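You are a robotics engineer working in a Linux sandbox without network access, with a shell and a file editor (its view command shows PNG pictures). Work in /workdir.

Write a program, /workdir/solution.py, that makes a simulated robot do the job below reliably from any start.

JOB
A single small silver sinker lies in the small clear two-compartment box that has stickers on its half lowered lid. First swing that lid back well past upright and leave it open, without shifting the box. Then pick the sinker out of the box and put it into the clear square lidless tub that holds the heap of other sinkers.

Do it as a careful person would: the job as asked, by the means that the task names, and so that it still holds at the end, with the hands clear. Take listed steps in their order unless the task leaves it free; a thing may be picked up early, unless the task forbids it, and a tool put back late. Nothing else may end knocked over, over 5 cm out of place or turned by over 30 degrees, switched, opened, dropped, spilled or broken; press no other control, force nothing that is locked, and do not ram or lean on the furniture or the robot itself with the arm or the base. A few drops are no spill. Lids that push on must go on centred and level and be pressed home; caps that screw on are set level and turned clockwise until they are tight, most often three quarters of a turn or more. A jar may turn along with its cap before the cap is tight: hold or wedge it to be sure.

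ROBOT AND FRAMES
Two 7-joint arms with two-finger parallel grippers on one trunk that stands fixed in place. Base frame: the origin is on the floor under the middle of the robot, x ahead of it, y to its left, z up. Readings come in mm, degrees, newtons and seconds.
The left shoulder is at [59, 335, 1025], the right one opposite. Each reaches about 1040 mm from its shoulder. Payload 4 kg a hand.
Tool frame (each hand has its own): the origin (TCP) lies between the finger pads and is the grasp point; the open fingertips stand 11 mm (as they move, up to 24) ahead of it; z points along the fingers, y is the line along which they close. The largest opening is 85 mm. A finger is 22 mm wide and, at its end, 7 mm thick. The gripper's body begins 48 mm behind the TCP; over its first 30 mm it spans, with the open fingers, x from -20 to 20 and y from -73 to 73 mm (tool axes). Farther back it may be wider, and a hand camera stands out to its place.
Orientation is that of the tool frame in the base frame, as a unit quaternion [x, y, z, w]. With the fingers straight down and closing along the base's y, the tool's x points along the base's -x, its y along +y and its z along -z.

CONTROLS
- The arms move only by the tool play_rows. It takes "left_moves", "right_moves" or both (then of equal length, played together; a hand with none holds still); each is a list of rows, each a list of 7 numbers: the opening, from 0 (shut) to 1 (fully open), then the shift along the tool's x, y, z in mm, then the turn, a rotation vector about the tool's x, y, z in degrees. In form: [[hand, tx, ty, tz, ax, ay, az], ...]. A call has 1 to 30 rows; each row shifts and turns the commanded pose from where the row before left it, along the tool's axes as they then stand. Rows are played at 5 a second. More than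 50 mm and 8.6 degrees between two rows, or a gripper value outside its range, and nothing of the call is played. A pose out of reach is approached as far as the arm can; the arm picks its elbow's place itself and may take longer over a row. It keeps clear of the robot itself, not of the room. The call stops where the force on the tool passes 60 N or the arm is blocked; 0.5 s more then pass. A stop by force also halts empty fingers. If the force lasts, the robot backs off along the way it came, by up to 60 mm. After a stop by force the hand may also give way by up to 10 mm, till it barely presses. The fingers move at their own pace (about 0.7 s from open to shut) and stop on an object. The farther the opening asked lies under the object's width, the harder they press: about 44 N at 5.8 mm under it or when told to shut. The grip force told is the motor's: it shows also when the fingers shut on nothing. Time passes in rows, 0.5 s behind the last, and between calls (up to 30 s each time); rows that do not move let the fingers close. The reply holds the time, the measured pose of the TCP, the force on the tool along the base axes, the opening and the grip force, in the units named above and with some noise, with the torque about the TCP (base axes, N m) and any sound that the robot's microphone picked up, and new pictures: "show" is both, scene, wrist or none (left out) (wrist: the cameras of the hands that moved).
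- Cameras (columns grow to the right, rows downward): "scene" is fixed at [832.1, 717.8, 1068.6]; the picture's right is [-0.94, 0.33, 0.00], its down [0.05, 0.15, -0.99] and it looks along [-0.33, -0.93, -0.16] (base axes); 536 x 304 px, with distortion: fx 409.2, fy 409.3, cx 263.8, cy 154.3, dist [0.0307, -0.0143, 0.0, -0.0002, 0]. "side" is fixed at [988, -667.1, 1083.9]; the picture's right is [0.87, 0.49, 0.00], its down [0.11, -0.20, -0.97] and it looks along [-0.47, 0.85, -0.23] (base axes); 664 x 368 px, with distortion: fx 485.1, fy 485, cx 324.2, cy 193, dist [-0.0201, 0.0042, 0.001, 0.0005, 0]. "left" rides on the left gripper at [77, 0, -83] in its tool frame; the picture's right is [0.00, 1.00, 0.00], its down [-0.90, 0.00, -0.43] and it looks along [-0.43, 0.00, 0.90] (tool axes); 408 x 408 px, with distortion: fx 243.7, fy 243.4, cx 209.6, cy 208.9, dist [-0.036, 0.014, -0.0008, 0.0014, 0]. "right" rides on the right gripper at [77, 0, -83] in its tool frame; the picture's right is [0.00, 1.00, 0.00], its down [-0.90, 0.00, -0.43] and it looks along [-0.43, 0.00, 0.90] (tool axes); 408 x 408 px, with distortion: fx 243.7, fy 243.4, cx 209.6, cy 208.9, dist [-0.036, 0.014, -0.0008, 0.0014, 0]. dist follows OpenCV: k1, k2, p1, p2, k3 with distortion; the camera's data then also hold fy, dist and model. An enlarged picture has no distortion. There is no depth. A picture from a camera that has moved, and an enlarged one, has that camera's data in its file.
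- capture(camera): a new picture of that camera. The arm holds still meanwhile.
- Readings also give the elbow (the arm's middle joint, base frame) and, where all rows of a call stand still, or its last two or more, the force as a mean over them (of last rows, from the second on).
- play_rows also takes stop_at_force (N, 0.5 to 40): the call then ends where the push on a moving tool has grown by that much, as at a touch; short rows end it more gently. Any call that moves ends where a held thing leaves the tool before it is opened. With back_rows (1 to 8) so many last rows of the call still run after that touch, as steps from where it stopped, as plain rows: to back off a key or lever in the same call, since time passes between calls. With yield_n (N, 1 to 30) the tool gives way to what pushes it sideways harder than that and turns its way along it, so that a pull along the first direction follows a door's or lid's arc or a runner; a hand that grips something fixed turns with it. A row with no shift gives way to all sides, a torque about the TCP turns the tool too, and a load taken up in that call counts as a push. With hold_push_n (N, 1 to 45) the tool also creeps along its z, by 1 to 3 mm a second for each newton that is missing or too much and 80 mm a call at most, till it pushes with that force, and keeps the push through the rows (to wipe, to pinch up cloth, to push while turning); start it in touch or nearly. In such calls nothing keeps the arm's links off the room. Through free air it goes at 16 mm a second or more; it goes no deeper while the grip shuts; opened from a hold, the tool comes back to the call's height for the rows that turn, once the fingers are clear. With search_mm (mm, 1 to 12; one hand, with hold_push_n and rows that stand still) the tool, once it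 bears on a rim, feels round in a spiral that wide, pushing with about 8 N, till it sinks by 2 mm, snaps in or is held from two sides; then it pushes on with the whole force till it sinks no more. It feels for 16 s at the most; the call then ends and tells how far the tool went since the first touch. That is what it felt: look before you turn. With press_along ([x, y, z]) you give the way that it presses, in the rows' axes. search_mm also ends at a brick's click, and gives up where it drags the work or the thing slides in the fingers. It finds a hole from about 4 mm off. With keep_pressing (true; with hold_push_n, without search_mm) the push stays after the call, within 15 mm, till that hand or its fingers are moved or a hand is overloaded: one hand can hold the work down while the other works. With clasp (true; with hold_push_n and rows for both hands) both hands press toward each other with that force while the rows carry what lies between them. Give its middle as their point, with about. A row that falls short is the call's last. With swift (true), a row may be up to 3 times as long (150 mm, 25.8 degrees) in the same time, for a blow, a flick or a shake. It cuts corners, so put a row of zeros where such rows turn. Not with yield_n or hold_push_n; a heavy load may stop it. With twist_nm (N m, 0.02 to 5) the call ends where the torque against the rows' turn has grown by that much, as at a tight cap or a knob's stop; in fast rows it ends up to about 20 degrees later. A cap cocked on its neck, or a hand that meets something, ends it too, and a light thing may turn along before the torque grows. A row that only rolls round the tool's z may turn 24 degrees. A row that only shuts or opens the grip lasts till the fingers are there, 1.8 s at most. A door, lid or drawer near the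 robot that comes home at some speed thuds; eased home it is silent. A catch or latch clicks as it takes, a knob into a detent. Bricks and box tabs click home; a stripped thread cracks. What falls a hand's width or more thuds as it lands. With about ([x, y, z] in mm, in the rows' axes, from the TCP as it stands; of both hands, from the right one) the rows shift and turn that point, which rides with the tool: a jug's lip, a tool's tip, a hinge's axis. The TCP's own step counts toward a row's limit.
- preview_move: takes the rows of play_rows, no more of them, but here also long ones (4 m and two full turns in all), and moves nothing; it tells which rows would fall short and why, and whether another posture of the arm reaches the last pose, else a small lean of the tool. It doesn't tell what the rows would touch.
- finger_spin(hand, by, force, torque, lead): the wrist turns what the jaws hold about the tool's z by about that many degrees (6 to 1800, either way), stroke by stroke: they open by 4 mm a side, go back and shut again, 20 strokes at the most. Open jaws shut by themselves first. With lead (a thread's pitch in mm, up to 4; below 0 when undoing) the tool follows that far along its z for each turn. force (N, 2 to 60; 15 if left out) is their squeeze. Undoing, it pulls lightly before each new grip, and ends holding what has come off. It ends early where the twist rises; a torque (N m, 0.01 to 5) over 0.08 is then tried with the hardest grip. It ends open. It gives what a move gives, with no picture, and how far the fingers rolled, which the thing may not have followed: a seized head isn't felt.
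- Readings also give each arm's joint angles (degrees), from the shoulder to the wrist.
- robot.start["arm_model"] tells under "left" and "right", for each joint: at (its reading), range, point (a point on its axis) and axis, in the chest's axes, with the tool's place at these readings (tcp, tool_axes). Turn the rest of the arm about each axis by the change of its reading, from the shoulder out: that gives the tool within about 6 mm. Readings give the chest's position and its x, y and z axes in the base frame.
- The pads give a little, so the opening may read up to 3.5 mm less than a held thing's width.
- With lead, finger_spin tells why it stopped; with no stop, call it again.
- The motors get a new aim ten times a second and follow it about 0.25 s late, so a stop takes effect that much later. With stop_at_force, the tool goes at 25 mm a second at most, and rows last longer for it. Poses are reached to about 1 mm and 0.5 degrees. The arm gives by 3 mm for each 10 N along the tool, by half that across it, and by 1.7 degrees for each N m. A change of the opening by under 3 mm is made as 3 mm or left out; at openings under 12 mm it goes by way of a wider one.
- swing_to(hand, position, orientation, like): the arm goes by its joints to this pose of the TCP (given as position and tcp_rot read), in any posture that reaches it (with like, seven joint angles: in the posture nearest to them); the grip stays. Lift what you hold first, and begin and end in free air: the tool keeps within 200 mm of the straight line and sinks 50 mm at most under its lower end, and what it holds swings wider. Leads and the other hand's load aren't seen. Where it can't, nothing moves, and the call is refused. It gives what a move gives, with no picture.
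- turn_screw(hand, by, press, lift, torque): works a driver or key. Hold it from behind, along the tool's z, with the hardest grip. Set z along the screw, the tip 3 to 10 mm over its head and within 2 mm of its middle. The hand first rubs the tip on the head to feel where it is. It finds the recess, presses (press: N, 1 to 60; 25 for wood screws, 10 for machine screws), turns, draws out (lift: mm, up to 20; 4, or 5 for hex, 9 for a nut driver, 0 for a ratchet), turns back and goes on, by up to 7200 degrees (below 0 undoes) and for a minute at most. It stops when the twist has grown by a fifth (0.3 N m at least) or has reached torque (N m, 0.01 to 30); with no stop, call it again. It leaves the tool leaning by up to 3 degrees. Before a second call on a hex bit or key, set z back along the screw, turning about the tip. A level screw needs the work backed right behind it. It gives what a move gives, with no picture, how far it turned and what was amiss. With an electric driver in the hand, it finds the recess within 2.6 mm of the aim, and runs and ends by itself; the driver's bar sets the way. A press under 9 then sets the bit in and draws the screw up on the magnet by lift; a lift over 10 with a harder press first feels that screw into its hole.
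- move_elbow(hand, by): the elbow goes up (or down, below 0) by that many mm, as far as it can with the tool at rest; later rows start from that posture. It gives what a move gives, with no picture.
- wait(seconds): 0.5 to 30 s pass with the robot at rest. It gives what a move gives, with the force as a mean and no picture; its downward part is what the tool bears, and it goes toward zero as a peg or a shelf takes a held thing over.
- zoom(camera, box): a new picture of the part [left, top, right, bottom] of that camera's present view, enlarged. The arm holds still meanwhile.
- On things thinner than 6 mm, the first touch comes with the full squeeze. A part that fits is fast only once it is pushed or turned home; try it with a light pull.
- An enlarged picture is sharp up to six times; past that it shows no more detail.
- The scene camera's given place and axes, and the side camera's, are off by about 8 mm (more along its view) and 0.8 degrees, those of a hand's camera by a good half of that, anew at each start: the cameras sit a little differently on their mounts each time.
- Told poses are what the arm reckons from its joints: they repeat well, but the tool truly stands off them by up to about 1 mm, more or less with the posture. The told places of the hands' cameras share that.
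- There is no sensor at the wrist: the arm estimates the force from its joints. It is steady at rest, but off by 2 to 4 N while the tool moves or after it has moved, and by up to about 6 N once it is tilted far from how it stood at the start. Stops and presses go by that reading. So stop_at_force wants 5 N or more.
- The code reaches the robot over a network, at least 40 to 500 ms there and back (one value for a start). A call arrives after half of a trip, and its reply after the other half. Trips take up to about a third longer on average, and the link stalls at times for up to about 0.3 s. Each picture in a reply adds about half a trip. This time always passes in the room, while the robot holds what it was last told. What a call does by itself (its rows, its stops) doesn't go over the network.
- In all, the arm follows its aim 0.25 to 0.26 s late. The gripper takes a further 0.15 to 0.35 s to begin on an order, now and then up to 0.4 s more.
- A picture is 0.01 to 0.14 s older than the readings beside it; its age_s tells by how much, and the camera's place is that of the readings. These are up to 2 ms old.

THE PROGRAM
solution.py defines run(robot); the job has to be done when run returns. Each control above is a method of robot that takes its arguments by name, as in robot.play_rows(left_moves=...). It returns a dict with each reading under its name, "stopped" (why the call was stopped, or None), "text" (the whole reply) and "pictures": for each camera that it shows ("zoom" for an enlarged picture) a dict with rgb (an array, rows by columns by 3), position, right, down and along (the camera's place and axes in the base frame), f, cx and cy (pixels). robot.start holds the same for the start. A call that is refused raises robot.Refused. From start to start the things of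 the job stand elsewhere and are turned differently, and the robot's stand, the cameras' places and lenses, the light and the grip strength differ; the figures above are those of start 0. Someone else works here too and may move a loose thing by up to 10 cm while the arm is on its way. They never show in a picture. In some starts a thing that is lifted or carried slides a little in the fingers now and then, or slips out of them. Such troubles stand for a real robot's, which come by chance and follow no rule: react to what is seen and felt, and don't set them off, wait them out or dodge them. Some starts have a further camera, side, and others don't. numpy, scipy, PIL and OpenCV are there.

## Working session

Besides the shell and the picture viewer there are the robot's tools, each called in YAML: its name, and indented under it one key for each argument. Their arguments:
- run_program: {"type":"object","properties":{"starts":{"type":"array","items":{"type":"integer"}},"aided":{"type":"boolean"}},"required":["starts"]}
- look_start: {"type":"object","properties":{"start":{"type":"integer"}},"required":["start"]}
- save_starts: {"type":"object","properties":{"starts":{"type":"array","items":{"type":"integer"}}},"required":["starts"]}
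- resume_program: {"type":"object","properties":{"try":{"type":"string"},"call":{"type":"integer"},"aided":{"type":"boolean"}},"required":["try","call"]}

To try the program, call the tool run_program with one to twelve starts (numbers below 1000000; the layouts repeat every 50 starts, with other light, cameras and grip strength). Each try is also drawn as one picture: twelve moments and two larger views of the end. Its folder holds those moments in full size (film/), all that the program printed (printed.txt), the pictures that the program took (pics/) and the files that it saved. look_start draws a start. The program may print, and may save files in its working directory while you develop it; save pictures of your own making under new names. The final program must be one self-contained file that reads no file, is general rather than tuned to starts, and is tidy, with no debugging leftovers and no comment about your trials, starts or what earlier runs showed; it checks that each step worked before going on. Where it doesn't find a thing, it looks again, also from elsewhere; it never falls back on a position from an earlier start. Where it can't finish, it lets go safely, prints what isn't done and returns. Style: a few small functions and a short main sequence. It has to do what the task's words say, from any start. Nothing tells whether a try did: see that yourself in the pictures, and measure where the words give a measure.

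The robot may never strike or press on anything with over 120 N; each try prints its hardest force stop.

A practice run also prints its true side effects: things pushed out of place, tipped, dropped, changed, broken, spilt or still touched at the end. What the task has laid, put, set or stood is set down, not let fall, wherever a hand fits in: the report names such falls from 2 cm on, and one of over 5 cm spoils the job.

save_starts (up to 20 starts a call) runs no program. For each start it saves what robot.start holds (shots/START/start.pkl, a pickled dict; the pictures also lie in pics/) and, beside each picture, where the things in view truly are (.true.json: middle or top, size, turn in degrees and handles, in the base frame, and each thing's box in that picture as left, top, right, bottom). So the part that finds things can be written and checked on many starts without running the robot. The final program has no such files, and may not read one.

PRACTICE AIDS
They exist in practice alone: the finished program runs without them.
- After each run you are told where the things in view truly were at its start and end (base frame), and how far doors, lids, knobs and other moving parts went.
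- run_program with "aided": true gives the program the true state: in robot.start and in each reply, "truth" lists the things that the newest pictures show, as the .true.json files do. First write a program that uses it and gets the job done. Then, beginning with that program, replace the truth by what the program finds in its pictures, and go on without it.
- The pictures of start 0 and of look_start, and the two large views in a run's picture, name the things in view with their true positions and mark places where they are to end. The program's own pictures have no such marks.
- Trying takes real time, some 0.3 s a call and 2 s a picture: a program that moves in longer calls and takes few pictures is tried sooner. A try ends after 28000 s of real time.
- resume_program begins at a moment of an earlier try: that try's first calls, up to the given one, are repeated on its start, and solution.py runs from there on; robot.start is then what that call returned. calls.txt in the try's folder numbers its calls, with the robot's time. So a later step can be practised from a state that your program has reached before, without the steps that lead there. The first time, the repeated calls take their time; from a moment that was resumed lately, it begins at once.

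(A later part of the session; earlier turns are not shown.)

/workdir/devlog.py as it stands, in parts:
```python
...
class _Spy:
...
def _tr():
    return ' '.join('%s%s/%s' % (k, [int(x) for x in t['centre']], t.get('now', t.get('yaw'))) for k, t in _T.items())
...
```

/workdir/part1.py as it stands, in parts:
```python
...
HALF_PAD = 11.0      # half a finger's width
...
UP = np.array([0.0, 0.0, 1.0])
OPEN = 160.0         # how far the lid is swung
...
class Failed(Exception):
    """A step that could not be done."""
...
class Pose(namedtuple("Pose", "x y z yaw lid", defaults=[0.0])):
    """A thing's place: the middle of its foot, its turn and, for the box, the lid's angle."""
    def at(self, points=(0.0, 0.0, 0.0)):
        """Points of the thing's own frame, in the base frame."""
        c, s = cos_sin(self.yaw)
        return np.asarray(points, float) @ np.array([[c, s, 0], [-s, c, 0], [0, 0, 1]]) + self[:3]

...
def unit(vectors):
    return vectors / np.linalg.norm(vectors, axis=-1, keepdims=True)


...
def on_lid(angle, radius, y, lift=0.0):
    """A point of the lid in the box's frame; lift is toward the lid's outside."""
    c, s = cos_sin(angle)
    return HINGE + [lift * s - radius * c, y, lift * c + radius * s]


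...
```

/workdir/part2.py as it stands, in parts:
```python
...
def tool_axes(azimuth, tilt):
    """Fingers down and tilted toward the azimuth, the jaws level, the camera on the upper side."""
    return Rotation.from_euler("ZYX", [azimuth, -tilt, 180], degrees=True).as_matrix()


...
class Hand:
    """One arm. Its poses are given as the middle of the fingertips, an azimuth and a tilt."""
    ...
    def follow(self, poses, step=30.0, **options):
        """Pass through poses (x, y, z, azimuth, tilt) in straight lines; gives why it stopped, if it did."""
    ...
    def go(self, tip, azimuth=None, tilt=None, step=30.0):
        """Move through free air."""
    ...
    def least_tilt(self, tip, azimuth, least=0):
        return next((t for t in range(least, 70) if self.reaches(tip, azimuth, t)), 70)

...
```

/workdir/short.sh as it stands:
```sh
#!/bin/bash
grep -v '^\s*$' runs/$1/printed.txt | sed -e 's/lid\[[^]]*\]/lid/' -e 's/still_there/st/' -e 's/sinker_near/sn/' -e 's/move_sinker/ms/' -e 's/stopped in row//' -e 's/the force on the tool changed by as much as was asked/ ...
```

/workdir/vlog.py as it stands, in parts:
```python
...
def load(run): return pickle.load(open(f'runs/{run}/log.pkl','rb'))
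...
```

```bash
cd /workdir; ./short.sh 011_start33; cat runs/011_start33/calls.txt | cut -c1-160; ls runs/011_start33 runs/011_start33/film
```

```text
  #0 l survey<run<run t=9.1 edge [ 530.7  179.8 1023.3] az 0 tilt 35 gap 85.1 | lid/44.9 sinker[700, -13, 767]/-90.0 tub[588, -255, 778]/0.0 box[699, 20, 775]/-90.0
      true_mount ([ 73.3  -6.6 -77.5], 0.77)
      sight box wi (0.76, [698.3  20.6 760.4  -0.   45. ])
      sight tub of (0.14, [714.   22.2 757.   90.2   0. ])
  #1 r survey<run<run t=21.8 edge [ 531.2 -180.2 1023.9] az 0 tilt 35 gap 85.1 | lid/44.9 sinker[700, -13, 767]/-90.0 tub[588, -255, 778]/0.0
      true_mount ([ 72.5   3.2 -81.3], 0.76)
      sight box wi (0.68, [699.   22.4 763.7   0.7  45. ])
      sight tub of (0.45, [ 588.6 -251.6  761.1    0.2    0. ])
      grip to 0.0 gap 0.0 edge [ 531.1 -180.3 1023.9]
  #2 r find<hold_box<open_lid t=32.5 edge [630.2 -13.3 894.2] az 29 tilt 25 gap 0.0 | lid/44.9 sinker[700, -13, 767]/-90.0 tub[588, -255, 778]/0.0 box[699, 20, 775]/-90.0
      sight box wi (0.57, [699.5  21.6 761.7   0.3  45. ])
  #3 r st<hold_box<open_lid t=37.3 edge [645.1 -32.3 883.4] az 61 tilt 45 gap 0.0 | lid/44.9 sinker[700, -13, 767]/-90.0 tub[588, -255, 778]/0.0 box[699, 20, 775]/-90.0
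      judge (0.66, 0.72, [698.6  20.4 761.3   0.8  45. ])
  #4 r st<hold_box<open_lid t=40.2 edge [654.8 -15.1 803.1] az 60 tilt 45 gap 0.0 | lid/44.9 sinker[700, -13, 767]/-90.0 tub[588, -255, 778]/0.0 box[699, 20, 775]/-90.0
      judge (0.65, 0.65, [699.8  19.6 760.9   1.4  45. ])
      stop:  15 (right hand): touch; the 44.3
      feel_down True off [ 1.1  0.5 -1.5] at [656.2 -14.7 789.8]
      grip to 0.0 gap 0.0 edge [ 468.8  335.8 1020.7]
  #5 l st<swing_lid<open_lid t=68.6 edge [578.9  91.7 913.9] az -19 tilt 35 gap 0.0 | lid/154.7 sinker[664, -13, 767]/-92.0 tub[588, -255, 778]/0.0 box[702, 19, 775]/-92.0
      judge (0.80, 0.71, [701.2  18.9 760.1  -1.8 159. ])
  #6 r find<ms<run t=78.8 edge [ 512.5 -260.1  894.8] az 9 tilt 25 gap 0.0 | lid/154.7 sinker[662, -13, 767]/-92.0 tub[588, -255, 778]/0.0
      sight tub of (0.47, [ 587.3 -253.4  762.2    0.2    0. ])
  #7 r find<ms<run t=83.7 edge [634.8 -16.2 895.2] az 29 tilt 25 gap 0.0 | lid/154.7 sinker[662, -13, 767]/-92.0 tub[588, -255, 778]/0.0 box[701, 18, 775]/-92.0
      sight opened (0.71, [700.8  19.4 761.7  -1.9 162. ])
  #8 r sn<find_sinker<ms t=87.5 edge [629.1 -16.1 888.8] az 29 tilt 25 gap 0.0 | lid/154.7 sinker[662, -13, 767]/-92.0 tub[588, -255, 778]/0.0 box[701, 18, 775]/-92.0
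      sinker_spots ((0.46, [662.3 -12.1 764.7  90.    0. ]))
Not done: there is no room to grip the sinker where it lies
joints left [-153.   -58.  -176.3   79.2  -24.   -51.8 -144.4] [-86.3  -4.1 -76.6 121.6 146.9  43.2  14.1]
joints right [-168.1  -55.6 -175.6   82.  -102.9   33.7    2.3] [-32.   22.  -76.  120.4  21.3  92.  137.9]
1 7.9 s swing_to
2 9.1 s wait
3 9.4 s capture
4 20.6 s swing_to
5 21.8 s wait
6 22.0 s capture
7 26.8 s play_rows
8 28.9 s play_rows
9 31.3 s play_rows
10 32.5 s wait
11 32.7 s capture
12 36.0 s play_rows
13 37.3 s wait
14 37.5 s capture
15 39.0 s play_rows
16 40.2 s wait
17 40.4 s capture
18 44.3 s play_rows
19 45.3 s play_rows
20 47.4 s play_rows
21 51.8 s play_rows
22 53.3 s play_rows
23 62.8 s play_rows
24 63.7 s play_rows
25 65.0 s play_rows
26 67.3 s play_rows
27 68.6 s wait
28 68.8 s capture
29 71.1 s play_rows
30 73.8 s play_rows
31 74.9 s play_rows
32 77.6 s play_rows
33 78.8 s wait
34 79.1 s capture
35 82.4 s play_rows
36 83.7 s wait
37 83.9 s capture
38 86.2 s play_rows
39 87.5 s wait
40 87.7 s zoom
41 89.2 s play_rows
42 90.1 s play_rows
43 93.6 s play_rows
runs/011_start33:
calls.txt
film
film.png
log.pkl
pics
printed.txt
solution.py

runs/011_start33/film:
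00_0s.png
01_8s.png
02_27s.png
03_32s.png
04_39s.png
05_44s.png
06_63s.png
07_69s.png
08_74s.png
09_79s.png
10_94s.png
11_94s.png
```

```bash
cd /workdir; cat > t_roll.py <<'E'
import sys,glob,pickle,numpy as np
np.set_printoptions(suppress=True,precision=1,linewidth=200)
for r in [r for a in sys.argv[1:] for r in sorted(glob.glob('runs/'+a),key=lambda s:(s[:8],int(s.split('start')[1])))]:
    try: L=pickle.load(open(r+'/log.pkl','rb'))
    except Exception as e: print(r,e); continue
    def first(tag,k):
        for e in L:
            if tag in e['tag'] and k in e['truth']: return e
    b0=first('','box');s0=first('','sinker');b1=first('find_sinker','box');s1=first('find_sinker','sinker'); h=first('hold_box','sinker')
    if not(b0 and s0 and b1 and s1): print(r,'-'); continue
    B0,S0,B1,S1=[np.array(e['truth'][k]['centre']) for e,k in ((b0,'box'),(s0,'sinker'),(b1,'box'),(s1,'sinker'))]
    print(r[5:],'holder',h['side'],'box',B0,'dbox',B1-B0,'dyaw %.1f'%(b1['truth']['box']['yaw']-b0['truth']['box']['yaw']),'s0',S0-B0,'ds',S1-S0,'syaw',s0['truth']['sinker']['yaw'],s1['truth']['sinker']['yaw'])
E
python t_roll.py '008*' '009*' '010*' '011*'
```

```text
runs/008_start0 -
runs/008_start2 -
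runs/008_start3 -
runs/008_start4 -
runs/008_start5 -
runs/008_start6 -
runs/008_start7 -
runs/008_start8 -
009_start9 holder left box [799. 120. 775.] dbox [0. 0. 0.] dyaw 1.0 s0 [  1. -33.  -8.] ds [0. 0. 0.] syaw -90.0 -89.0
009_start10 holder left box [799. 120. 775.] dbox [0. 0. 0.] dyaw 1.0 s0 [  1. -33.  -8.] ds [0. 1. 0.] syaw -90.0 -89.0
009_start11 holder left box [799. 120. 775.] dbox [0. 1. 0.] dyaw 0.0 s0 [  1. -33.  -8.] ds [0. 1. 0.] syaw -90.0 -90.0
009_start12 holder right box [749.  70. 775.] dbox [0. 0. 0.] dyaw 0.0 s0 [  1. -33.  -8.] ds [-1.  0.  0.] syaw -90.0 -90.0
009_start13 holder right box [749.  70. 775.] dbox [0. 0. 0.] dyaw 0.0 s0 [  1. -33.  -8.] ds [0. 0. 0.] syaw -90.0 -90.0
009_start14 holder right box [749.  70. 775.] dbox [ 0. -1.  0.] dyaw 0.0 s0 [  1. -33.  -8.] ds [0. 0. 0.] syaw -90.0 -90.0
009_start15 holder right box [749.  70. 775.] dbox [1. 0. 0.] dyaw 0.0 s0 [  1. -33.  -8.] ds [0. 0. 0.] syaw -90.0 -90.0
009_start16 holder left box [699.  70. 775.] dbox [0. 0. 0.] dyaw 0.0 s0 [  1. -33.  -8.] ds [0. 0. 0.] syaw -90.0 -90.0
009_start17 holder right box [749.  70. 775.] dbox [0. 0. 0.] dyaw 0.0 s0 [  1. -33.  -8.] ds [0. 0. 0.] syaw -90.0 -90.0
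009_start18 holder right box [749.  20. 775.] dbox [0. 0. 0.] dyaw 0.0 s0 [  1. -33.  -8.] ds [-1.  1.  0.] syaw -90.0 -90.0
009_start19 holder right box [699.  70. 775.] dbox [0. 0. 0.] dyaw 0.0 s0 [  1. -33.  -8.] ds [0. 0. 0.] syaw -90.0 -90.0
009_start20 holder right box [799.  70. 775.] dbox [0. 0. 0.] dyaw 0.0 s0 [  1. -33.  -8.] ds [-1.  0.  0.] syaw -90.0 -90.0
010_start13 holder right box [749.  70. 775.] dbox [0. 0. 0.] dyaw 0.0 s0 [  1. -33.  -8.] ds [0. 0. 0.] syaw -90.0 -90.0
010_start20 holder right box [799.  70. 775.] dbox [1. 0. 0.] dyaw 0.0 s0 [  1. -33.  -8.] ds [1. 0. 0.] syaw -90.0 -90.0
010_start21 holder right box [799.  70. 775.] dbox [ 0. -1.  0.] dyaw 0.0 s0 [  1. -33.  -8.] ds [-1.  0.  0.] syaw -90.0 -90.0
runs/010_start22 -
010_start23 holder right box [749. 120. 775.] dbox [ 0. -1.  0.] dyaw -1.0 s0 [  1. -33.  -8.] ds [-1.  0.  0.] syaw -90.0 -90.0
010_start24 holder right box [749.  70. 775.] dbox [ 0. -1.  0.] dyaw 0.0 s0 [  1. -33.  -8.] ds [-1. -1.  0.] syaw -90.0 -90.0
010_start25 holder right box [749.  70. 775.] dbox [0. 0. 0.] dyaw 0.0 s0 [  1. -33.  -8.] ds [0. 0. 0.] syaw -90.0 -90.0
010_start26 holder right box [749. 120. 775.] dbox [0. 0. 0.] dyaw 0.0 s0 [  1. -33.  -8.] ds [0. 0. 0.] syaw -90.0 -90.0
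010_start27 holder right box [749.  70. 775.] dbox [ 0. -1.  0.] dyaw 0.0 s0 [  1. -33.  -8.] ds [0. 0. 0.] syaw -90.0 -90.0
010_start28 holder right box [749.  20. 775.] dbox [0. 0. 0.] dyaw 0.0 s0 [  1. -33.  -8.] ds [-1.  0.  0.] syaw -90.0 -90.0
010_start29 holder left box [749. 120. 775.] dbox [0. 0. 0.] dyaw 0.0 s0 [  1. -33.  -8.] ds [0. 0. 0.] syaw -90.0 -90.0
010_start30 holder left box [749.  70. 775.] dbox [0. 0. 0.] dyaw 0.0 s0 [  1. -33.  -8.] ds [0. 1. 0.] syaw -90.0 -90.0
011_start22 holder left box [749. 120. 775.] dbox [0. 1. 0.] dyaw 0.0 s0 [  1. -33.  -8.] ds [0. 1. 0.] syaw -90.0 -90.0
011_start24 holder right box [749.  70. 775.] dbox [ 0. -1.  0.] dyaw 0.0 s0 [  1. -33.  -8.] ds [-1. -1.  0.] syaw -90.0 -90.0
011_start27 holder right box [749.  70. 775.] dbox [1. 0. 0.] dyaw 0.0 s0 [  1. -33.  -8.] ds [0. 0. 0.] syaw -90.0 -90.0
011_start31 holder right box [699.  70. 775.] dbox [0. 0. 0.] dyaw 0.0 s0 [  1. -33.  -8.] ds [-1.  0.  0.] syaw -90.0 -90.0
011_start32 holder left box [749. 120. 775.] dbox [0. 0. 0.] dyaw 0.0 s0 [  1. -33.  -8.] ds [0. 0. 0.] syaw -90.0 -90.0
011_start33 holder right box [699.  20. 775.] dbox [ 2. -2.  0.] dyaw -2.0 s0 [  1. -33.  -8.] ds [-38.   0.   0.] syaw -90.0 -92.0
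011_start77 holder right box [749.  70. 775.] dbox [1. 0. 0.] dyaw 0.0 s0 [  1. -33.  -8.] ds [0. 0. 0.] syaw -90.0 -90.0
011_start113 holder right box [749.  70. 775.] dbox [ 0. -1.  0.] dyaw 0.0 s0 [  1. -33.  -8.] ds [0. 0. 0.] syaw -90.0 -90.0
```

View /workdir/runs/011_start33/film.png

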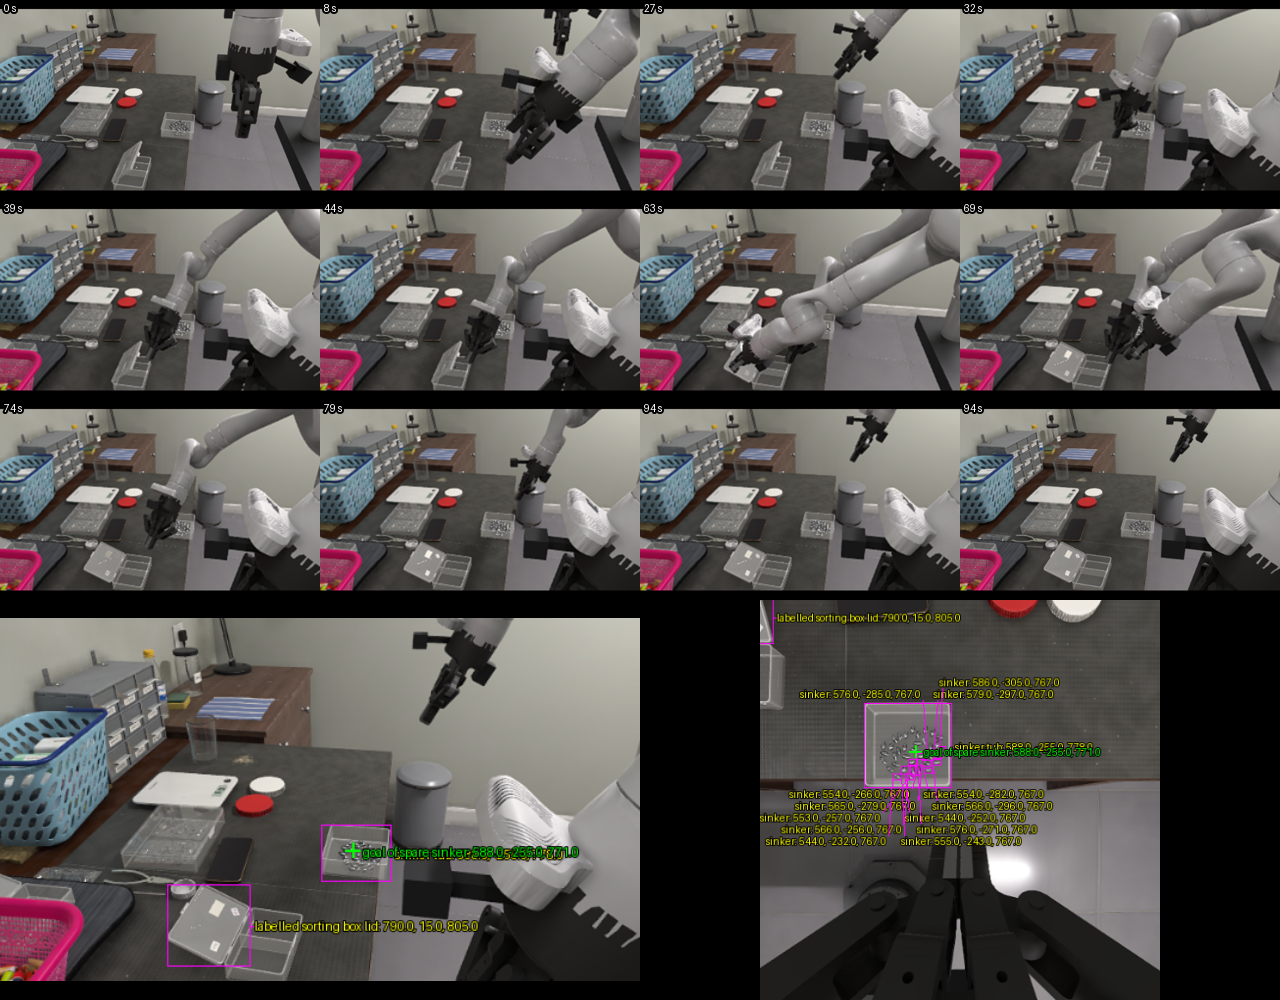

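```bash
cd /workdir; cat > trace_dev.py <<'E'

_play = Hand.play
_ON = [0]
def _play2(self, rows, **o):
    r = _play(self, rows, **o)
    if _ON[0]:
        q = self.robot.wait(seconds=0.5)
        self.robot.capture(camera='right')
        print('   TR', self.name, len(rows), q['time'], 'edge', self.edge, 'F', q['left_contact_force'], q['right_contact_force'], 'R', q['right_position'], np.array(q['left_joint angles']), _tr())
    return r
Hand.play = _play2
_fd = Hand.feel_down
def _fd2(self, tip):
    _ON[0] = 1
    return _fd(self, tip)
Hand.feel_down = _fd2
def move_sinker(*a): raise Failed('dev end')
E
cat part1.py part2.py devlog.py trace_dev.py > solution.py
```

```text
(no output)
```

run_program:
  starts: [33,83]
  aided: true

```text
start 33: the program ran to its end; ended at 101 s after 61 calls; force stops 0; side effects: none; picture: runs/012_start33/film.png
truly, at the start (base frame, mm): labelled sorting box lid middle [717.0, 20.0, 826.0], turned to 44.9 degrees (shut 0.0, open 182.0); spare sinker middle [700.0, -13.0, 767.0], turned -90.0 degrees; sinker tub middle [588.0, -255.0, 778.0], turned 0.0 degrees; sinker middle [544.0, -232.0, 767.0], turned -112.0 degrees; sinker middle [544.0, -252.0, 767.0], turned -123.0 degrees; sinker middle [555.0, -221.0, 767.0], turned -127.0 degrees; sinker middle [555.0, -243.0, 767.0], turned -39.0 degrees; sinker middle [553.0, -257.0, 767.0], turned -171.0 degrees; sinker middle [563.0, -230.0, 767.0], turned -104.0 degrees; sinker middle [554.0, -266.0, 767.0], turned -178.0 degrees; sinker middle [569.0, -210.0, 767.0], turned 39.0 degrees; sinker middle [554.0, -282.0, 767.0], turned -76.0 degrees; sinker middle [566.0, -256.0, 767.0], turned -58.0 degrees; sinker middle [577.0, -229.0, 767.0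], turned 12.0 degrees; sinker middle [575.0, -246.0, 767.0], turned -98.0 degrees; sinker middle [581.0, -212.0, 767.0], turned 70.0 degrees
truly, at the end (base frame, mm): labelled sorting box lid middle [790.0, 19.0, 803.0], turned to 156.7 degrees (shut 0.0, open 182.0); spare sinker middle [700.0, -13.0, 767.0], turned -90.0 degrees; sinker tub middle [588.0, -255.0, 778.0], turned 0.0 degrees; sinker middle [554.0, -282.0, 767.0], turned -76.0 degrees; sinker middle [566.0, -296.0, 767.0], turned -74.0 degrees; sinker middle [554.0, -266.0, 767.0], turned -178.0 degrees; sinker middle [565.0, -279.0, 767.0], turned 67.0 degrees; sinker middle [544.0, -252.0, 767.0], turned -123.0 degrees; sinker middle [553.0, -257.0, 767.0], turned -171.0 degrees; sinker middle [579.0, -297.0, 767.0], turned -126.0 degrees; sinker middle [576.0, -285.0, 767.0], turned 29.0 degrees; sinker middle [586.0, -305.0, 767.0], turned 29.0 degrees; sinker middle [576.0, -271.0, 767.0], turned 121.0 degrees; sinker middle [555.0, -243.0, 767.0], turned -39.0 degrees; sinker middle [566.0, -256.0, 767.0], turned -58.0 degrees; sinker middle [544.0, -232.0, 767.0], turned -112.0 degrees
truly, parts that move: labelled sorting box lid turns from 0 (shut) to 182 (open) degrees: 44.9 at the start, 44.8 to 156.7 on the way, 156.7 at the end

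start 83: the program ran to its end; ended at 40 s after 15 calls; force stops 0; side effects: none; picture: runs/012_start83/film.png
truly, at the start (base frame, mm): labelled sorting box lid middle [717.0, 20.0, 826.0], turned to 44.9 degrees (shut 0.0, open 182.0); spare sinker middle [700.0, -13.0, 767.0], turned -90.0 degrees; sinker tub middle [588.0, -255.0, 778.0], turned 0.0 degrees; sinker middle [544.0, -232.0, 767.0], turned -112.0 degrees; sinker middle [555.0, -221.0, 767.0], turned -127.0 degrees; sinker middle [544.0, -252.0, 767.0], turned -123.0 degrees; sinker middle [555.0, -243.0, 767.0], turned -39.0 degrees; sinker middle [563.0, -230.0, 767.0], turned -104.0 degrees; sinker middle [569.0, -210.0, 767.0], turned 39.0 degrees; sinker middle [553.0, -257.0, 767.0], turned -171.0 degrees; sinker middle [581.0, -212.0, 767.0], turned 70.0 degrees; sinker middle [577.0, -229.0, 767.0], turned 12.0 degrees; sinker middle [554.0, -266.0, 767.0], turned -178.0 degrees; sinker middle [566.0, -256.0, 767.0], turned -58.0 degrees; sinker middle [575.0, -246.0, 767.0], turned -98.0 degrees; sinker middle [585.0, -235.0, 767.0], turned -163.0 degrees
truly, at the end (base frame, mm): labelled sorting box lid middle [717.0, 20.0, 826.0], turned to 44.9 degrees (shut 0.0, open 182.0); spare sinker middle [700.0, -13.0, 767.0], turned -90.0 degrees; sinker tub middle [588.0, -255.0, 778.0], turned 0.0 degrees; sinker middle [554.0, -282.0, 767.0], turned -76.0 degrees; sinker middle [566.0, -296.0, 767.0], turned -74.0 degrees; sinker middle [554.0, -266.0, 767.0], turned -178.0 degrees; sinker middle [565.0, -279.0, 767.0], turned 67.0 degrees; sinker middle [544.0, -252.0, 767.0], turned -123.0 degrees; sinker middle [553.0, -257.0, 767.0], turned -171.0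 degrees; sinker middle [579.0, -297.0, 767.0], turned -126.0 degrees; sinker middle [576.0, -285.0, 767.0], turned 29.0 degrees; sinker middle [586.0, -305.0, 767.0], turned 29.0 degrees; sinker middle [576.0, -271.0, 767.0], turned 121.0 degrees; sinker middle [555.0, -243.0, 767.0], turned -39.0 degrees; sinker middle [566.0, -256.0, 767.0], turned -58.0 degrees; sinker middle [544.0, -232.0, 767.0], turned -112.0 degrees
truly, parts that move: labelled sorting box lid turns from 0 (shut) to 182 (open) degrees: 44.9 at the start, 44.9 to 44.9 on the way, 44.9 at the end
```

```bash
cd /workdir; grep -v '^\s*$' runs/012_start33/printed.txt | cut -c1-330; ./short.sh 012_start83
```

```text
  #0 l survey<run<run t=9.1 edge [ 531.   179.7 1023.8] az 0 tilt 35 gap 85.1 | lid[717, 20, 826]/44.9 sinker[700, -13, 767]/-90.0 tub[588, -255, 778]/0.0 box[699, 20, 775]/-90.0
      true_mount ([ 73.3  -6.6 -77.5], 0.77)
      sight box wi (0.74, [698.4  20.9 760.6   0.3  45. ])
      sight tub of (0.14, [714.   22.7 757.8   0.3   0. ])
  #1 r survey<run<run t=20.8 edge [ 531.  -180.1 1023.7] az -0 tilt 35 gap 85.1 | lid[717, 20, 826]/44.9 sinker[700, -13, 767]/-90.0 tub[588, -255, 778]/0.0
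      true_mount ([ 72.5   3.2 -81.3], 0.75)
      sight box wi (0.68, [699.7  22.2 764.    0.3  45. ])
      sight tub of (0.43, [ 589.4 -251.6  761.2   -0.2    0. ])
      grip to 0.0 gap 0.0 edge [ 530.9 -180.  1023.6]
  #2 r find<hold_box<open_lid t=31.6 edge [630.8 -13.  896. ] az 29 tilt 25 gap 0.0 | lid[717, 20, 826]/44.9 sinker[700, -13, 767]/-90.0 tub[588, -255, 778]/0.0 box[699, 20, 775]/-90.0
      sight box wi (0.57, [699.5  21.6 761.6   0.1  45. ])
  #3 r still_there<hold_box<open_lid t=36.3 edge [645.  -32.1 883.1] az 60 tilt 45 gap 0.0 | lid[717, 20, 826]/44.9 sinker[700, -13, 767]/-90.0 tub[588, -255, 778]/0.0 box[699, 20, 775]/-90.0
      judge (0.66, 0.70, [699.3  20.3 761.6   0.6  45. ])
  #4 r still_there<hold_box<open_lid t=39.5 edge [655.2 -15.  803. ] az 60 tilt 45 gap 0.0 | lid[717, 20, 826]/44.9 sinker[700, -13, 767]/-90.0 tub[588, -255, 778]/0.0 box[699, 20, 775]/-90.0
      judge (0.63, 0.63, [699.7  19.  761.3   0.7  45. ])
      stop: stopped in row 14 (right hand): the force on the tool changed by as much as was asked; the 43.5
   TR right 14 44.7 edge [656.2 -15.3 789.4] F [0.0, 0.1, 0.3] [-0.5, 0.4, 3.1] R [651.2, -23.3, 814.2] [-93.5  -4.6 -84.4 112.3 -12.3  44.   15.4] lid[717, 20, 826]/44.9 sinker[700, -13, 767]/-90.0 tub[588, -255, 778]/0.0 box[700, 20, 775]/-90.0
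      feel_down True off [ 0.4 -0.1 -2.2] at [656.2 -15.3 789.4]
   TR right 1 47.2 edge [656.2 -15.2 789.1] F [0.0, 0.1, 0.4] [0.3, -0.1, 6.3] R [651.7, -23.3, 813.8] [-93.5  -4.6 -84.4 112.3 -12.3  44.   15.4] lid[717, 20, 826]/44.9 sinker[701, -12, 767]/-90.0 tub[588, -255, 778]/0.0 box[700, 20, 775]/-90.0
   TR left 2 50.9 edge [ 469.3  335.1 1019.9] F [0.2, 0.0, 0.3] [0.4, -0.1, 6.0] R [651.7, -23.2, 813.8] [-92.5  -4.6 -83.4 112.4 -12.4  44.   15.5] lid[717, 20, 826]/44.9 sinker[701, -12, 767]/-90.0 tub[588, -255, 778]/0.0 box[700, 20, 775]/-90.0
      grip to 0.0 gap 0.0 edge [ 469.3  335.1 1019.9]
   TR left 10 56.5 edge [582.1  92.3 911.2] F [1.5, -0.2, -0.8] [0.3, -0.3, 6.3] R [651.7, -23.2, 813.8] [-121.8  -29.7 -133.6  120.7 -118.6   19.8  107.2] lid[717, 20, 826]/44.8 sinker[701, -12, 767]/-90.0 tub[588, -255, 778]/0.0 box[700, 20, 775]/-90.0
   TR left 4 59.6 edge [635.6  52.2 849.3] F [1.0, -0.3, -1.0] [0.1, -0.1, 6.4] R [651.7, -23.2, 813.8] [-123.9  -44.4 -134.8  111.4 -125.2   24.8  105.2] lid[717, 20, 826]/44.8 sinker[701, -12, 767]/-90.0 tub[588, -255, 778]/0.0 box[700, 20, 775]/-90.0
   TR left 30 70.4 edge [804.4  53.6 816.5] F [1.7, -2.0, -0.3] [0.5, -0.2, 6.2] R [651.7, -23.2, 813.8] [-142.6  -58.3 -143.2   79.3  -94.5   23.6   74.3] lid[789, 20, 806]/152.8 sinker[701, -12, 767]/-90.0 tub[588, -255, 778]/0.0 box[700, 20, 775]/-90.0
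   TR left 1 72.9 edge [806.1  53.8 812.5] F [1.3, -1.1, -0.8] [0.5, -0.1, 6.1] R [651.7, -23.2, 813.8] [-142.8  -58.8 -143.3   79.   -95.1   23.6   74.7] lid[790, 20, 804]/156.6 sinker[701, -12, 767]/-90.0 tub[588, -255, 778]/0.0 box[700, 20, 775]/-90.0
   TR left 3 75.8 edge [784.2  60.5 868.1] F [1.3, 0.1, -0.2] [0.5, 0.1, 6.3] R [651.7, -23.2, 813.8] [-140.5  -51.9 -140.9   83.   -87.    25.    68.6] lid[790, 20, 804]/156.6 sinker[701, -12, 767]/-90.0 tub[588, -255, 778]/0.0 box[700, 20, 775]/-90.0
   TR left 7 79.6 edge [580.3  91.9 913.1] F [-0.3, -1.0, -0.2] [0.5, -0.1, 6.2] R [651.8, -23.1, 813.8] [-119.7  -31.7 -127.5  109.9  -66.6   26.2   55.2] lid[790, 20, 804]/156.7 sinker[701, -12, 767]/-90.0 tub[588, -255, 778]/0.0 box[700, 20, 775]/-90.0
  #5 l still_there<swing_lid<open_lid t=81.1 edge [580.8  92.2 913.2] az -20 tilt 35 gap 0.0 | lid[790, 20, 803]/156.7 sinker[701, -12, 767]/-90.0 tub[588, -255, 778]/0.0 box[700, 20, 775]/-90.0
      judge (0.81, 0.78, [699.1  20.6 760.2  -0.2 162. ])
   TR right 7 84.9 edge [655.2 -15.9 846.4] F [-0.4, -1.0, -0.2] [0.1, -0.7, -2.2] R [650.8, -24.0, 871.2] [-119.7  -31.7 -127.5  109.9  -66.6   26.2   55.2] lid[790, 19, 803]/156.7 sinker[700, -13, 767]/-90.0 tub[588, -255, 778]/0.0 box[699, 19, 775]/-90.0
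   TR left 10 89.2 edge [ 467.7  334.4 1020.5] F [0.2, -0.5, -0.4] [-1.3, -0.6, 0.8] R [650.8, -24.1, 871.2] [-97.  -14.5 -78.3 112.5 -28.   48.8  30.7] lid[790, 19, 803]/156.7 sinker[700, -13, 767]/-90.0 tub[588, -255, 778]/0.0 box[699, 19, 775]/-90.0
Not done: dev end
   TR left 1 91.7 edge [ 469.   334.9 1020.2] F [-0.5, -0.9, -0.3] [-1.4, -0.6, 0.6] R [650.8, -24.0, 871.1] [-97.9 -14.4 -79.1 112.3 -27.9  48.8  30.7] lid[790, 19, 803]/156.7 sinker[700, -13, 767]/-90.0 tub[588, -255, 778]/0.0 box[699, 19, 775]/-90.0
   TR right 5 95.2 edge [655.3 -15.2 890.4] F [-0.5, -0.9, -0.2] [0.0, 2.0, -0.6] R [651.1, -23.7, 914.9] [-97.9 -14.4 -79.1 112.3 -27.9  48.8  30.7] lid[790, 19, 803]/156.7 sinker[700, -13, 767]/-90.0 tub[588, -255, 778]/0.0 box[699, 19, 775]/-90.0
   TR right 14 100.2 edge [ 468.4 -334.3 1020.6] F [-0.5, -1.0, 0.0] [-1.0, 1.4, -0.7] R [468.1, -335.2, 1046.7] [-97.9 -14.4 -79.1 112.3 -27.9  48.8  30.7] lid[790, 19, 803]/156.7 sinker[700, -13, 767]/-90.0 tub[588, -255, 778]/0.0
joints left [-142.8  -58.8 -143.3   78.9 -125.2   19.6    3.4] [-92.5  -4.3 -78.2 120.7 -12.3  48.8 107.2]
joints right [-167.3  -55.6 -174.6   82.2 -102.6   34.5    3. ] [-32.   22.  -75.9 112.8  21.3  92.  137.9]
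  #0 l survey<run<run t=8.8 edge [ 531.1  180.3 1023.8] az 0 tilt 35 gap 85.1 | lid/44.9 sinker[700, -13, 767]/-90.0 tub[588, -255, 778]/0.0
      true_mount ([ 75.6   2.7 -84.7], 0.70)
      sight box wi (0.66, [697.7  19.2 760.7  -0.7  45. ])
      sight tub of (0.13, [713.2  20.7 758.6  89.    0. ])
  #1 r survey<run<run t=19.6 edge [ 530.8 -179.9 1023.6] az 0 tilt 35 gap 85.1 | lid/44.9 sinker[700, -13, 767]/-90.0 tub[588, -255, 778]/0.0
      true_mount ([ 84.6   5.9 -89.8], 0.73)
      sight box wi (0.69, [699.2  16.8 759.1   0.   45. ])
      sight tub of (0.38, [ 585.6 -255.8  760.4   -0.7    0. ])
  #2 l survey<run<run t=25.8 edge [ 631.5  150.1 1024.2] az -0 tilt 35 gap 85.1 | lid/44.9 sinker[700, -13, 767]/-90.0 tub[588, -255, 778]/0.0
      sight box wi (0.41, [698.9  20.1 761.4  -0.3  45. ])
      sight tub of (0.03, [ 970.6 -176.4  760.3    5.     0. ])
  #3 r survey<run<run t=31.5 edge [ 631.1 -150.  1023.5] az 0 tilt 35 gap 85.1 | lid/44.9 sinker[700, -13, 767]/-90.0 tub[588, -255, 778]/0.0
      sight box wi (0.19, [1115.5   70.1  756.1    1.6   69. ])
      sight tub of (0.11, [ 965.4 -277.6  767.4    3.     0. ])
Not done: it found no way there; nothing moved
joints left [-117.2  -30.4 -116.2   91.8  -32.4   34.5    1.7] [-93.1   1.6 -97.9 112.4   1.   43.2   7.5]
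joints right [-111.2  -39.9  -98.3   82.1  -51.8   45.4   21.1] [-16.1  31.1 -53.1 112.7  24.9  78.9 142.4]
```

```bash
cd /workdir; grep -h '^joints' runs/010*/printed.txt | head -8; grep -H '^joints' runs/011*/printed.txt; python - <<'E'
import pickle,glob,numpy as np
f=sorted(glob.glob('shots/*/start.pkl'))
s=pickle.load(open(f[0],'rb'))
import pprint
pprint.pprint(s['arm_model'],width=200,compact=True)
for x in f:
    s=pickle.load(open(x,'rb')); print(x,s['left_joint angles'],s['right_joint angles'])
E
```

```text
runs/011_start113/printed.txt:joints left [-149.8  -62.3 -142.3   70.5 -120.    22.7    3. ] [-87.5  -4.4 -78.6 115.8 -11.5  48.8 107.8]
runs/011_start113/printed.txt:joints right [-163.9  -77.8 -175.1   20.8  -98.4   34.8    3.4] [-33.7  32.9 -72.6 112.5  31.4  83.8 140.4]
runs/011_start22/printed.txt:joints left [-175.4  -77.8 -160.3   19.3  -96.2   34.2    2.7] [-93.2 -20.3 -70.4 112.6 -23.   92.  124.9]
runs/011_start22/printed.txt:joints right [-139.5  -71.7 -153.3   45.8  -60.2    6.5    3.2] [ -6.4  18.1 -42.6 112.6  12.3  81.8 143.4]
runs/011_start24/printed.txt:joints left [-150.1  -61.9 -143.3   70.8 -119.4   21.     3.3] [-89.7  -4.6 -79.  115.5 -11.2  48.5 106.4]
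runs/011_start24/printed.txt:joints right [-164.2  -78.  -175.6   19.7  -98.4   34.3    2.9] [-34.3  20.2 -74.8 112.4  19.3  90.5 140.6]
runs/011_start27/printed.txt:joints left [-149.8  -62.4 -142.1   70.4 -119.6   22.6    3.8] [-88.3  -4.2 -78.6 116.  -10.6  48.3 107.1]
runs/011_start27/printed.txt:joints right [-163.2  -78.3 -174.2   19.2  -98.2   34.     3.6] [-16.3  15.9 -49.2 112.3  12.2  82.9 146. ]
runs/011_start31/printed.txt:joints left [-147.3  -57.3 -144.    82.5 -127.    23.5    3.8] [-89.3  -4.8 -78.7 123.9 -11.7  47.6 115. ]
runs/011_start31/printed.txt:joints right [-162.4  -76.4 -175.3   20.8 -103.7   33.9    2.8] [-18.1  30.9 -55.2 112.8  25.4  88.2 142.5]
runs/011_start32/printed.txt:joints left [-175.4  -79.1 -159.8   20.9  -95.7   34.2    2.2] [-93.1 -20.2 -66.6 112.6 -22.8  93.4 124.8]
runs/011_start32/printed.txt:joints right [-138.1  -72.1 -148.    45.8  -56.9    8.7    3.7] [ -3.2  31.9 -40.9 112.4  20.5  78.6 142.8]
runs/011_start33/printed.txt:joints left [-153.   -58.  -176.3   79.2  -24.   -51.8 -144.4] [-86.3  -4.1 -76.6 121.6 146.9  43.2  14.1]
runs/011_start33/printed.txt:joints right [-168.1  -55.6 -175.6   82.  -102.9   33.7    2.3] [-32.   22.  -76.  120.4  21.3  92.  137.9]
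runs/011_start77/printed.txt:joints left [-150.   -62.3 -142.7   70.1 -119.7   22.2    3.3] [-86.1  -4.5 -77.8 115.4 -10.7  48.7 108.1]
runs/011_start77/printed.txt:joints right [-164.   -77.8 -175.    20.6  -98.6   34.2    3.5] [ -6.2  30.8 -42.  112.5  20.5  81.9 143.9]
{'left': {'at': [-10.51, 12.1, -37.98, 88.57, 7.49, 81.89, 152.12],
          'axis': [[0.0, 0.0, -1.0], [-0.1823, 0.9832, 0.0], [0.206, 0.0382, 0.9778], [0.4479, 0.8847, -0.129], [0.8749, -0.4635, -0.1408], [0.4681, 0.8837, 0.0002], [0.0003, 0.0, -1.0]],
          'point': [[60.0, 330.0, -128.4], [59.0, 335.3, 0.0], [101.2, 349.6, 205.7], [141.7, 352.0, 412.2], [321.2, 249.7, 383.7], [413.8, 200.5, 368.8], [413.7, 200.4, 201.4]],
          'range': [[-175.0, 175.0], [-126.0, 126.0], [-175.0, 175.0], [2.0, 145.0], [-175.0, 175.0], [-117.0, 117.0], [-175.0, 175.0]],
          'slides': [False, False, False, False, False, False, False],
          'tcp': [413.8, 200.4, 59.3],
          'tool_axes': [[-1.0, 0.0005, -0.0003], [0.0005, 1.0, 0.0], [0.0003, 0.0, -1.0]]},
 'right': {'at': [-2.43, 19.16, -40.13, 83.28, 12.32, 81.99, 142.13],
           'axis': [[0.0, 0.0, 1.0], [0.0424, 0.9991, 0.0], [-0.3279, 0.0139, -0.9446], [-0.5758, 0.7897, 0.2115], [-0.7822, -0.6075, 0.1386], [-0.6134, 0.7898, 0.0001], [-0.0005, -0.0006, 1.0]],
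           'point': [[60.0, -330.0, -128.4], [59.8, -335.4, 0.0], [128.5, -344.7, 198.7], [193.8, -342.6, 398.8], [353.2, -210.9, 371.3], [435.9, -146.4, 356.6], [435.9, -146.2, 189.1]],
           'range': [[-175.0, 175.0], [-126.0, 126.0], [-175.0, 175.0], [2.0, 145.0], [-175.0, 175.0], [-117.0, 117.0], [-175.0, 175.0]],
           'slides': [False, False, False, False, False, False, False],
           'tcp': [436.0, -146.1, 47.1],
           'tool_axes': [[-1.0, 0.0006, -0.0005], [0.0006, 1.0, 0.0006], [0.0005, 0.0006, -1.0]]}}
shots/0/start.pkl [-10.5, 12.1, -38.0, 88.6, 7.5, 81.9, 152.1] [-2.4, 19.2, -40.1, 83.3, 12.3, 82.0, 142.1]
shots/1/start.pkl [-18.0, 29.4, -55.2, 77.9, 23.9, 84.8, 144.2] [-5.2, 30.8, -41.5, 77.9, 20.3, 78.7, 143.8]
shots/10/start.pkl [-22.7, 21.9, -47.5, 82.6, 16.1, 82.5, 155.1] [5.7, 19.0, -32.7, 73.4, 10.2, 90.4, 143.0]
shots/11/start.pkl [-34.7, 20.6, -75.4, 85.6, 20.0, 88.9, 139.8] [1.2, 20.7, -37.1, 85.5, 12.6, 77.9, 140.8]
shots/12/start.pkl [-7.5, 20.0, -24.9, 89.7, 8.7, 72.1, 161.4] [-18.3, 31.2, -54.3, 84.3, 25.5, 77.6, 142.5]
shots/13/start.pkl [-3.7, 29.7, -39.0, 75.9, 18.4, 80.7, 145.6] [-28.5, 29.4, -64.6, 82.8, 26.5, 84.2, 144.3]
shots/14/start.pkl [-15.4, 23.3, -60.5, 82.7, 20.2, 85.6, 135.4] [-32.5, 34.4, -75.6, 82.9, 33.2, 87.8, 138.4]
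shots/15/start.pkl [-2.9, 13.9, -34.0, 79.1, 7.8, 89.3, 149.5] [-15.5, 28.2, -50.2, 78.9, 21.6, 82.6, 146.0]
shots/16/start.pkl [-9.5, 18.7, -47.2, 84.5, 13.7, 82.7, 142.2] [-7.1, 18.5, -44.2, 84.2, 12.8, 82.4, 142.8]
shots/17/start.pkl [-25.8, 23.2, -52.4, 83.5, 18.4, 82.3, 153.1] [-1.4, 17.4, -38.0, 76.8, 10.6, 89.3, 144.5]
shots/18/start.pkl [-9.3, 31.5, -48.2, 76.8, 23.1, 81.8, 142.2] [-35.7, 33.3, -72.4, 90.4, 32.2, 80.1, 140.2]
shots/19/start.pkl [-18.2, 21.5, -61.4, 81.6, 18.8, 87.8, 137.9] [-15.5, 28.4, -51.2, 77.7, 22.0, 83.9, 145.6]
shots/2/start.pkl [-41.2, 27.4, -69.7, 91.8, 26.2, 79.2, 148.5] [-13.5, 16.7, -47.5, 88.5, 12.5, 80.1, 145.1]
shots/20/start.pkl [-6.3, 22.3, -30.0, 80.5, 11.1, 80.2, 156.3] [2.3, 16.9, -32.3, 80.0, 8.9, 85.7, 145.8]
shots/21/start.pkl [-33.3, 26.0, -82.3, 84.3, 25.9, 91.7, 132.8] [-32.4, 20.5, -73.3, 85.1, 19.6, 88.7, 139.9]
shots/22/start.pkl [36.0, 28.6, 61.8, 84.9, -25.3, 81.5, -153.4] [-6.4, 18.1, -42.6, 84.9, 12.3, 81.8, 143.4]
shots/23/start.pkl [-14.9, 27.2, -46.8, 80.9, 19.6, 80.5, 148.1] [-5.5, 31.0, -41.9, 78.1, 20.5, 78.6, 143.7]
shots/24/start.pkl [-3.8, 19.0, -21.6, 83.2, 7.0, 79.1, 161.9] [-34.3, 20.2, -74.8, 84.0, 19.4, 90.5, 140.6]
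shots/25/start.pkl [-22.6, 34.2, -59.4, 78.2, 29.2, 83.5, 144.6] [-32.4, 20.7, -73.1, 85.8, 19.8, 88.1, 139.7]
shots/26/start.pkl [-8.5, 23.6, -32.0, 86.9, 12.9, 73.2, 155.1] [-3.2, 19.0, -41.4, 81.1, 12.5, 84.5, 142.1]
shots/27/start.pkl [-11.1, 29.2, -47.3, 76.5, 21.2, 83.3, 145.0] [-16.3, 15.9, -49.2, 89.1, 12.2, 80.5, 146.0]
shots/28/start.pkl [12.4, 21.3, -26.2, 79.4, 9.3, 81.4, 141.6] [-37.0, 33.9, -73.7, 91.5, 33.0, 79.7, 139.8]
shots/29/start.pkl [3.0, 9.8, -21.0, 82.6, 3.6, 88.1, 156.1] [-14.7, 18.2, -52.5, 83.2, 14.5, 85.6, 142.5]
shots/3/start.pkl [3.4, 11.5, -23.3, 80.9, 4.5, 88.6, 153.7] [-4.0, 18.1, -40.7, 82.6, 11.8, 83.7, 143.4]
shots/30/start.pkl [-27.2, 19.4, -66.7, 84.1, 17.8, 88.1, 141.1] [-5.5, 19.1, -42.7, 85.6, 13.0, 80.4, 142.2]
shots/31/start.pkl [-7.4, 17.9, -23.9, 84.1, 7.3, 79.5, 163.2] [-18.1, 31.0, -55.2, 81.9, 25.4, 80.2, 142.5]
shots/32/start.pkl [36.5, 29.9, 67.2, 78.3, -27.3, 89.2, -152.0] [-3.2, 31.9, -40.8, 76.8, 20.5, 78.6, 142.8]
shots/33/start.pkl [6.1, 18.4, -29.8, 80.6, 9.1, 83.4, 144.3] [-32.0, 22.0, -76.0, 82.2, 21.3, 92.0, 137.9]
shots/34/start.pkl [-1.2, 13.0, -29.6, 85.0, 6.4, 83.7, 151.4] [-22.3, 33.2, -61.3, 84.7, 29.2, 79.3, 139.6]
shots/4/start.pkl [-6.4, 30.8, -43.3, 77.2, 20.9, 80.0, 143.6] [-24.0, 30.9, -64.0, 78.4, 27.6, 87.2, 142.3]
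shots/5/start.pkl [-19.9, 21.1, -41.2, 88.0, 14.1, 76.2, 157.3] [-4.5, 30.4, -40.9, 76.0, 19.6, 80.7, 144.4]
shots/6/start.pkl [-19.9, 28.9, -54.3, 82.4, 23.4, 80.6, 145.2] [-32.0, 30.1, -67.3, 85.6, 27.8, 82.7, 143.9]
shots/7/start.pkl [-8.1, 24.5, -33.6, 84.3, 13.6, 75.4, 153.4] [-16.5, 15.5, -50.4, 83.7, 11.9, 86.2, 146.4]
shots/8/start.pkl [-39.0, 34.0, -76.9, 90.1, 33.3, 82.6, 139.8] [-4.6, 19.7, -43.1, 83.8, 13.4, 81.8, 141.3]
shots/9/start.pkl [0.0, 6.3, -18.6, 89.2, 2.0, 84.9, 161.4] [-1.2, 31.8, -38.3, 76.0, 19.4, 78.8, 143.3]
```

```bash
cd /workdir; cat > resume_dev.py <<'E'

def _hands(robot, places):
    robot.start = dict(robot.start)
    robot.start['pictures'] = {h: robot.capture(camera=h)['pictures'][h] for h in ('left', 'right')}
    hands = Hand(robot, 'left'), Hand(robot, 'right')
    for h, p in zip(hands, places):
        h.camera_place = np.array(p); h.opening = 0 if h.gap < 3 else h.gap
    return hands
def _state(robot, tag=''):
    q = robot.wait(seconds=0.5); robot.capture(camera='right')
    print('   TR', tag, q['time'], 'L', q['left_position'], 'F', q['left_contact_force'], q['right_contact_force'], 'R', q['right_position'], np.array(q['left_joint angles']), 'elb', q['left_elbow'], q['right_elbow'], _tr())
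E
cat > tmp_dev.py <<'E'
def run(robot):
    robot = _Spy(robot)
    hand, holder = _hands(robot, [[73.3, -6.6, -77.5], [72.5, 3.2, -81.3]])
    _state(robot, 'start')
    box = Pose(699.8, 19.6, 759.8, 1.4, 45)
    azimuth = box.yaw - hand.side * 20
    tilt = hand.least_tilt(box.at(on_lid(OPEN, 74, hand.side * 30)), azimuth, 45)
    corners = np.array([(x, y, 0) for x in (-HALF_PAD, HALF_PAD) for y in (-7, 7)]) @ tool_axes(azimuth, tilt).T
    def under(angle, radius, lift):
        spot, outside = (box.at(on_lid(angle, radius, hand.side * 30, h)) for h in (lift, lift + 1))
        return np.r_[spot - (corners @ (outside - spot)).max() * (outside - spot), azimuth, tilt]
    arc = [under(box.lid, 74, -12)] + [under(a, 74, 4) for a in np.arange(box.lid, OPEN + 1, 4)]
    for i in range(0, len(arc), 4):
        hand.follow(arc[i:i+4], stop_at_force=15)
        _state(robot, str(hand.tip - arc[i:i+4][-1][:3]))
    hand.go(hand.tip + 60 * unit(UP - hand.axes[:, 2])); _state(robot)
    hand.go(box.at([-110, hand.side * 70, 160]), azimuth, 35); _state(robot)
E
cat part1.py part2.py devlog.py resume_dev.py tmp_dev.py > solution.py
```

```text
(no output)
```

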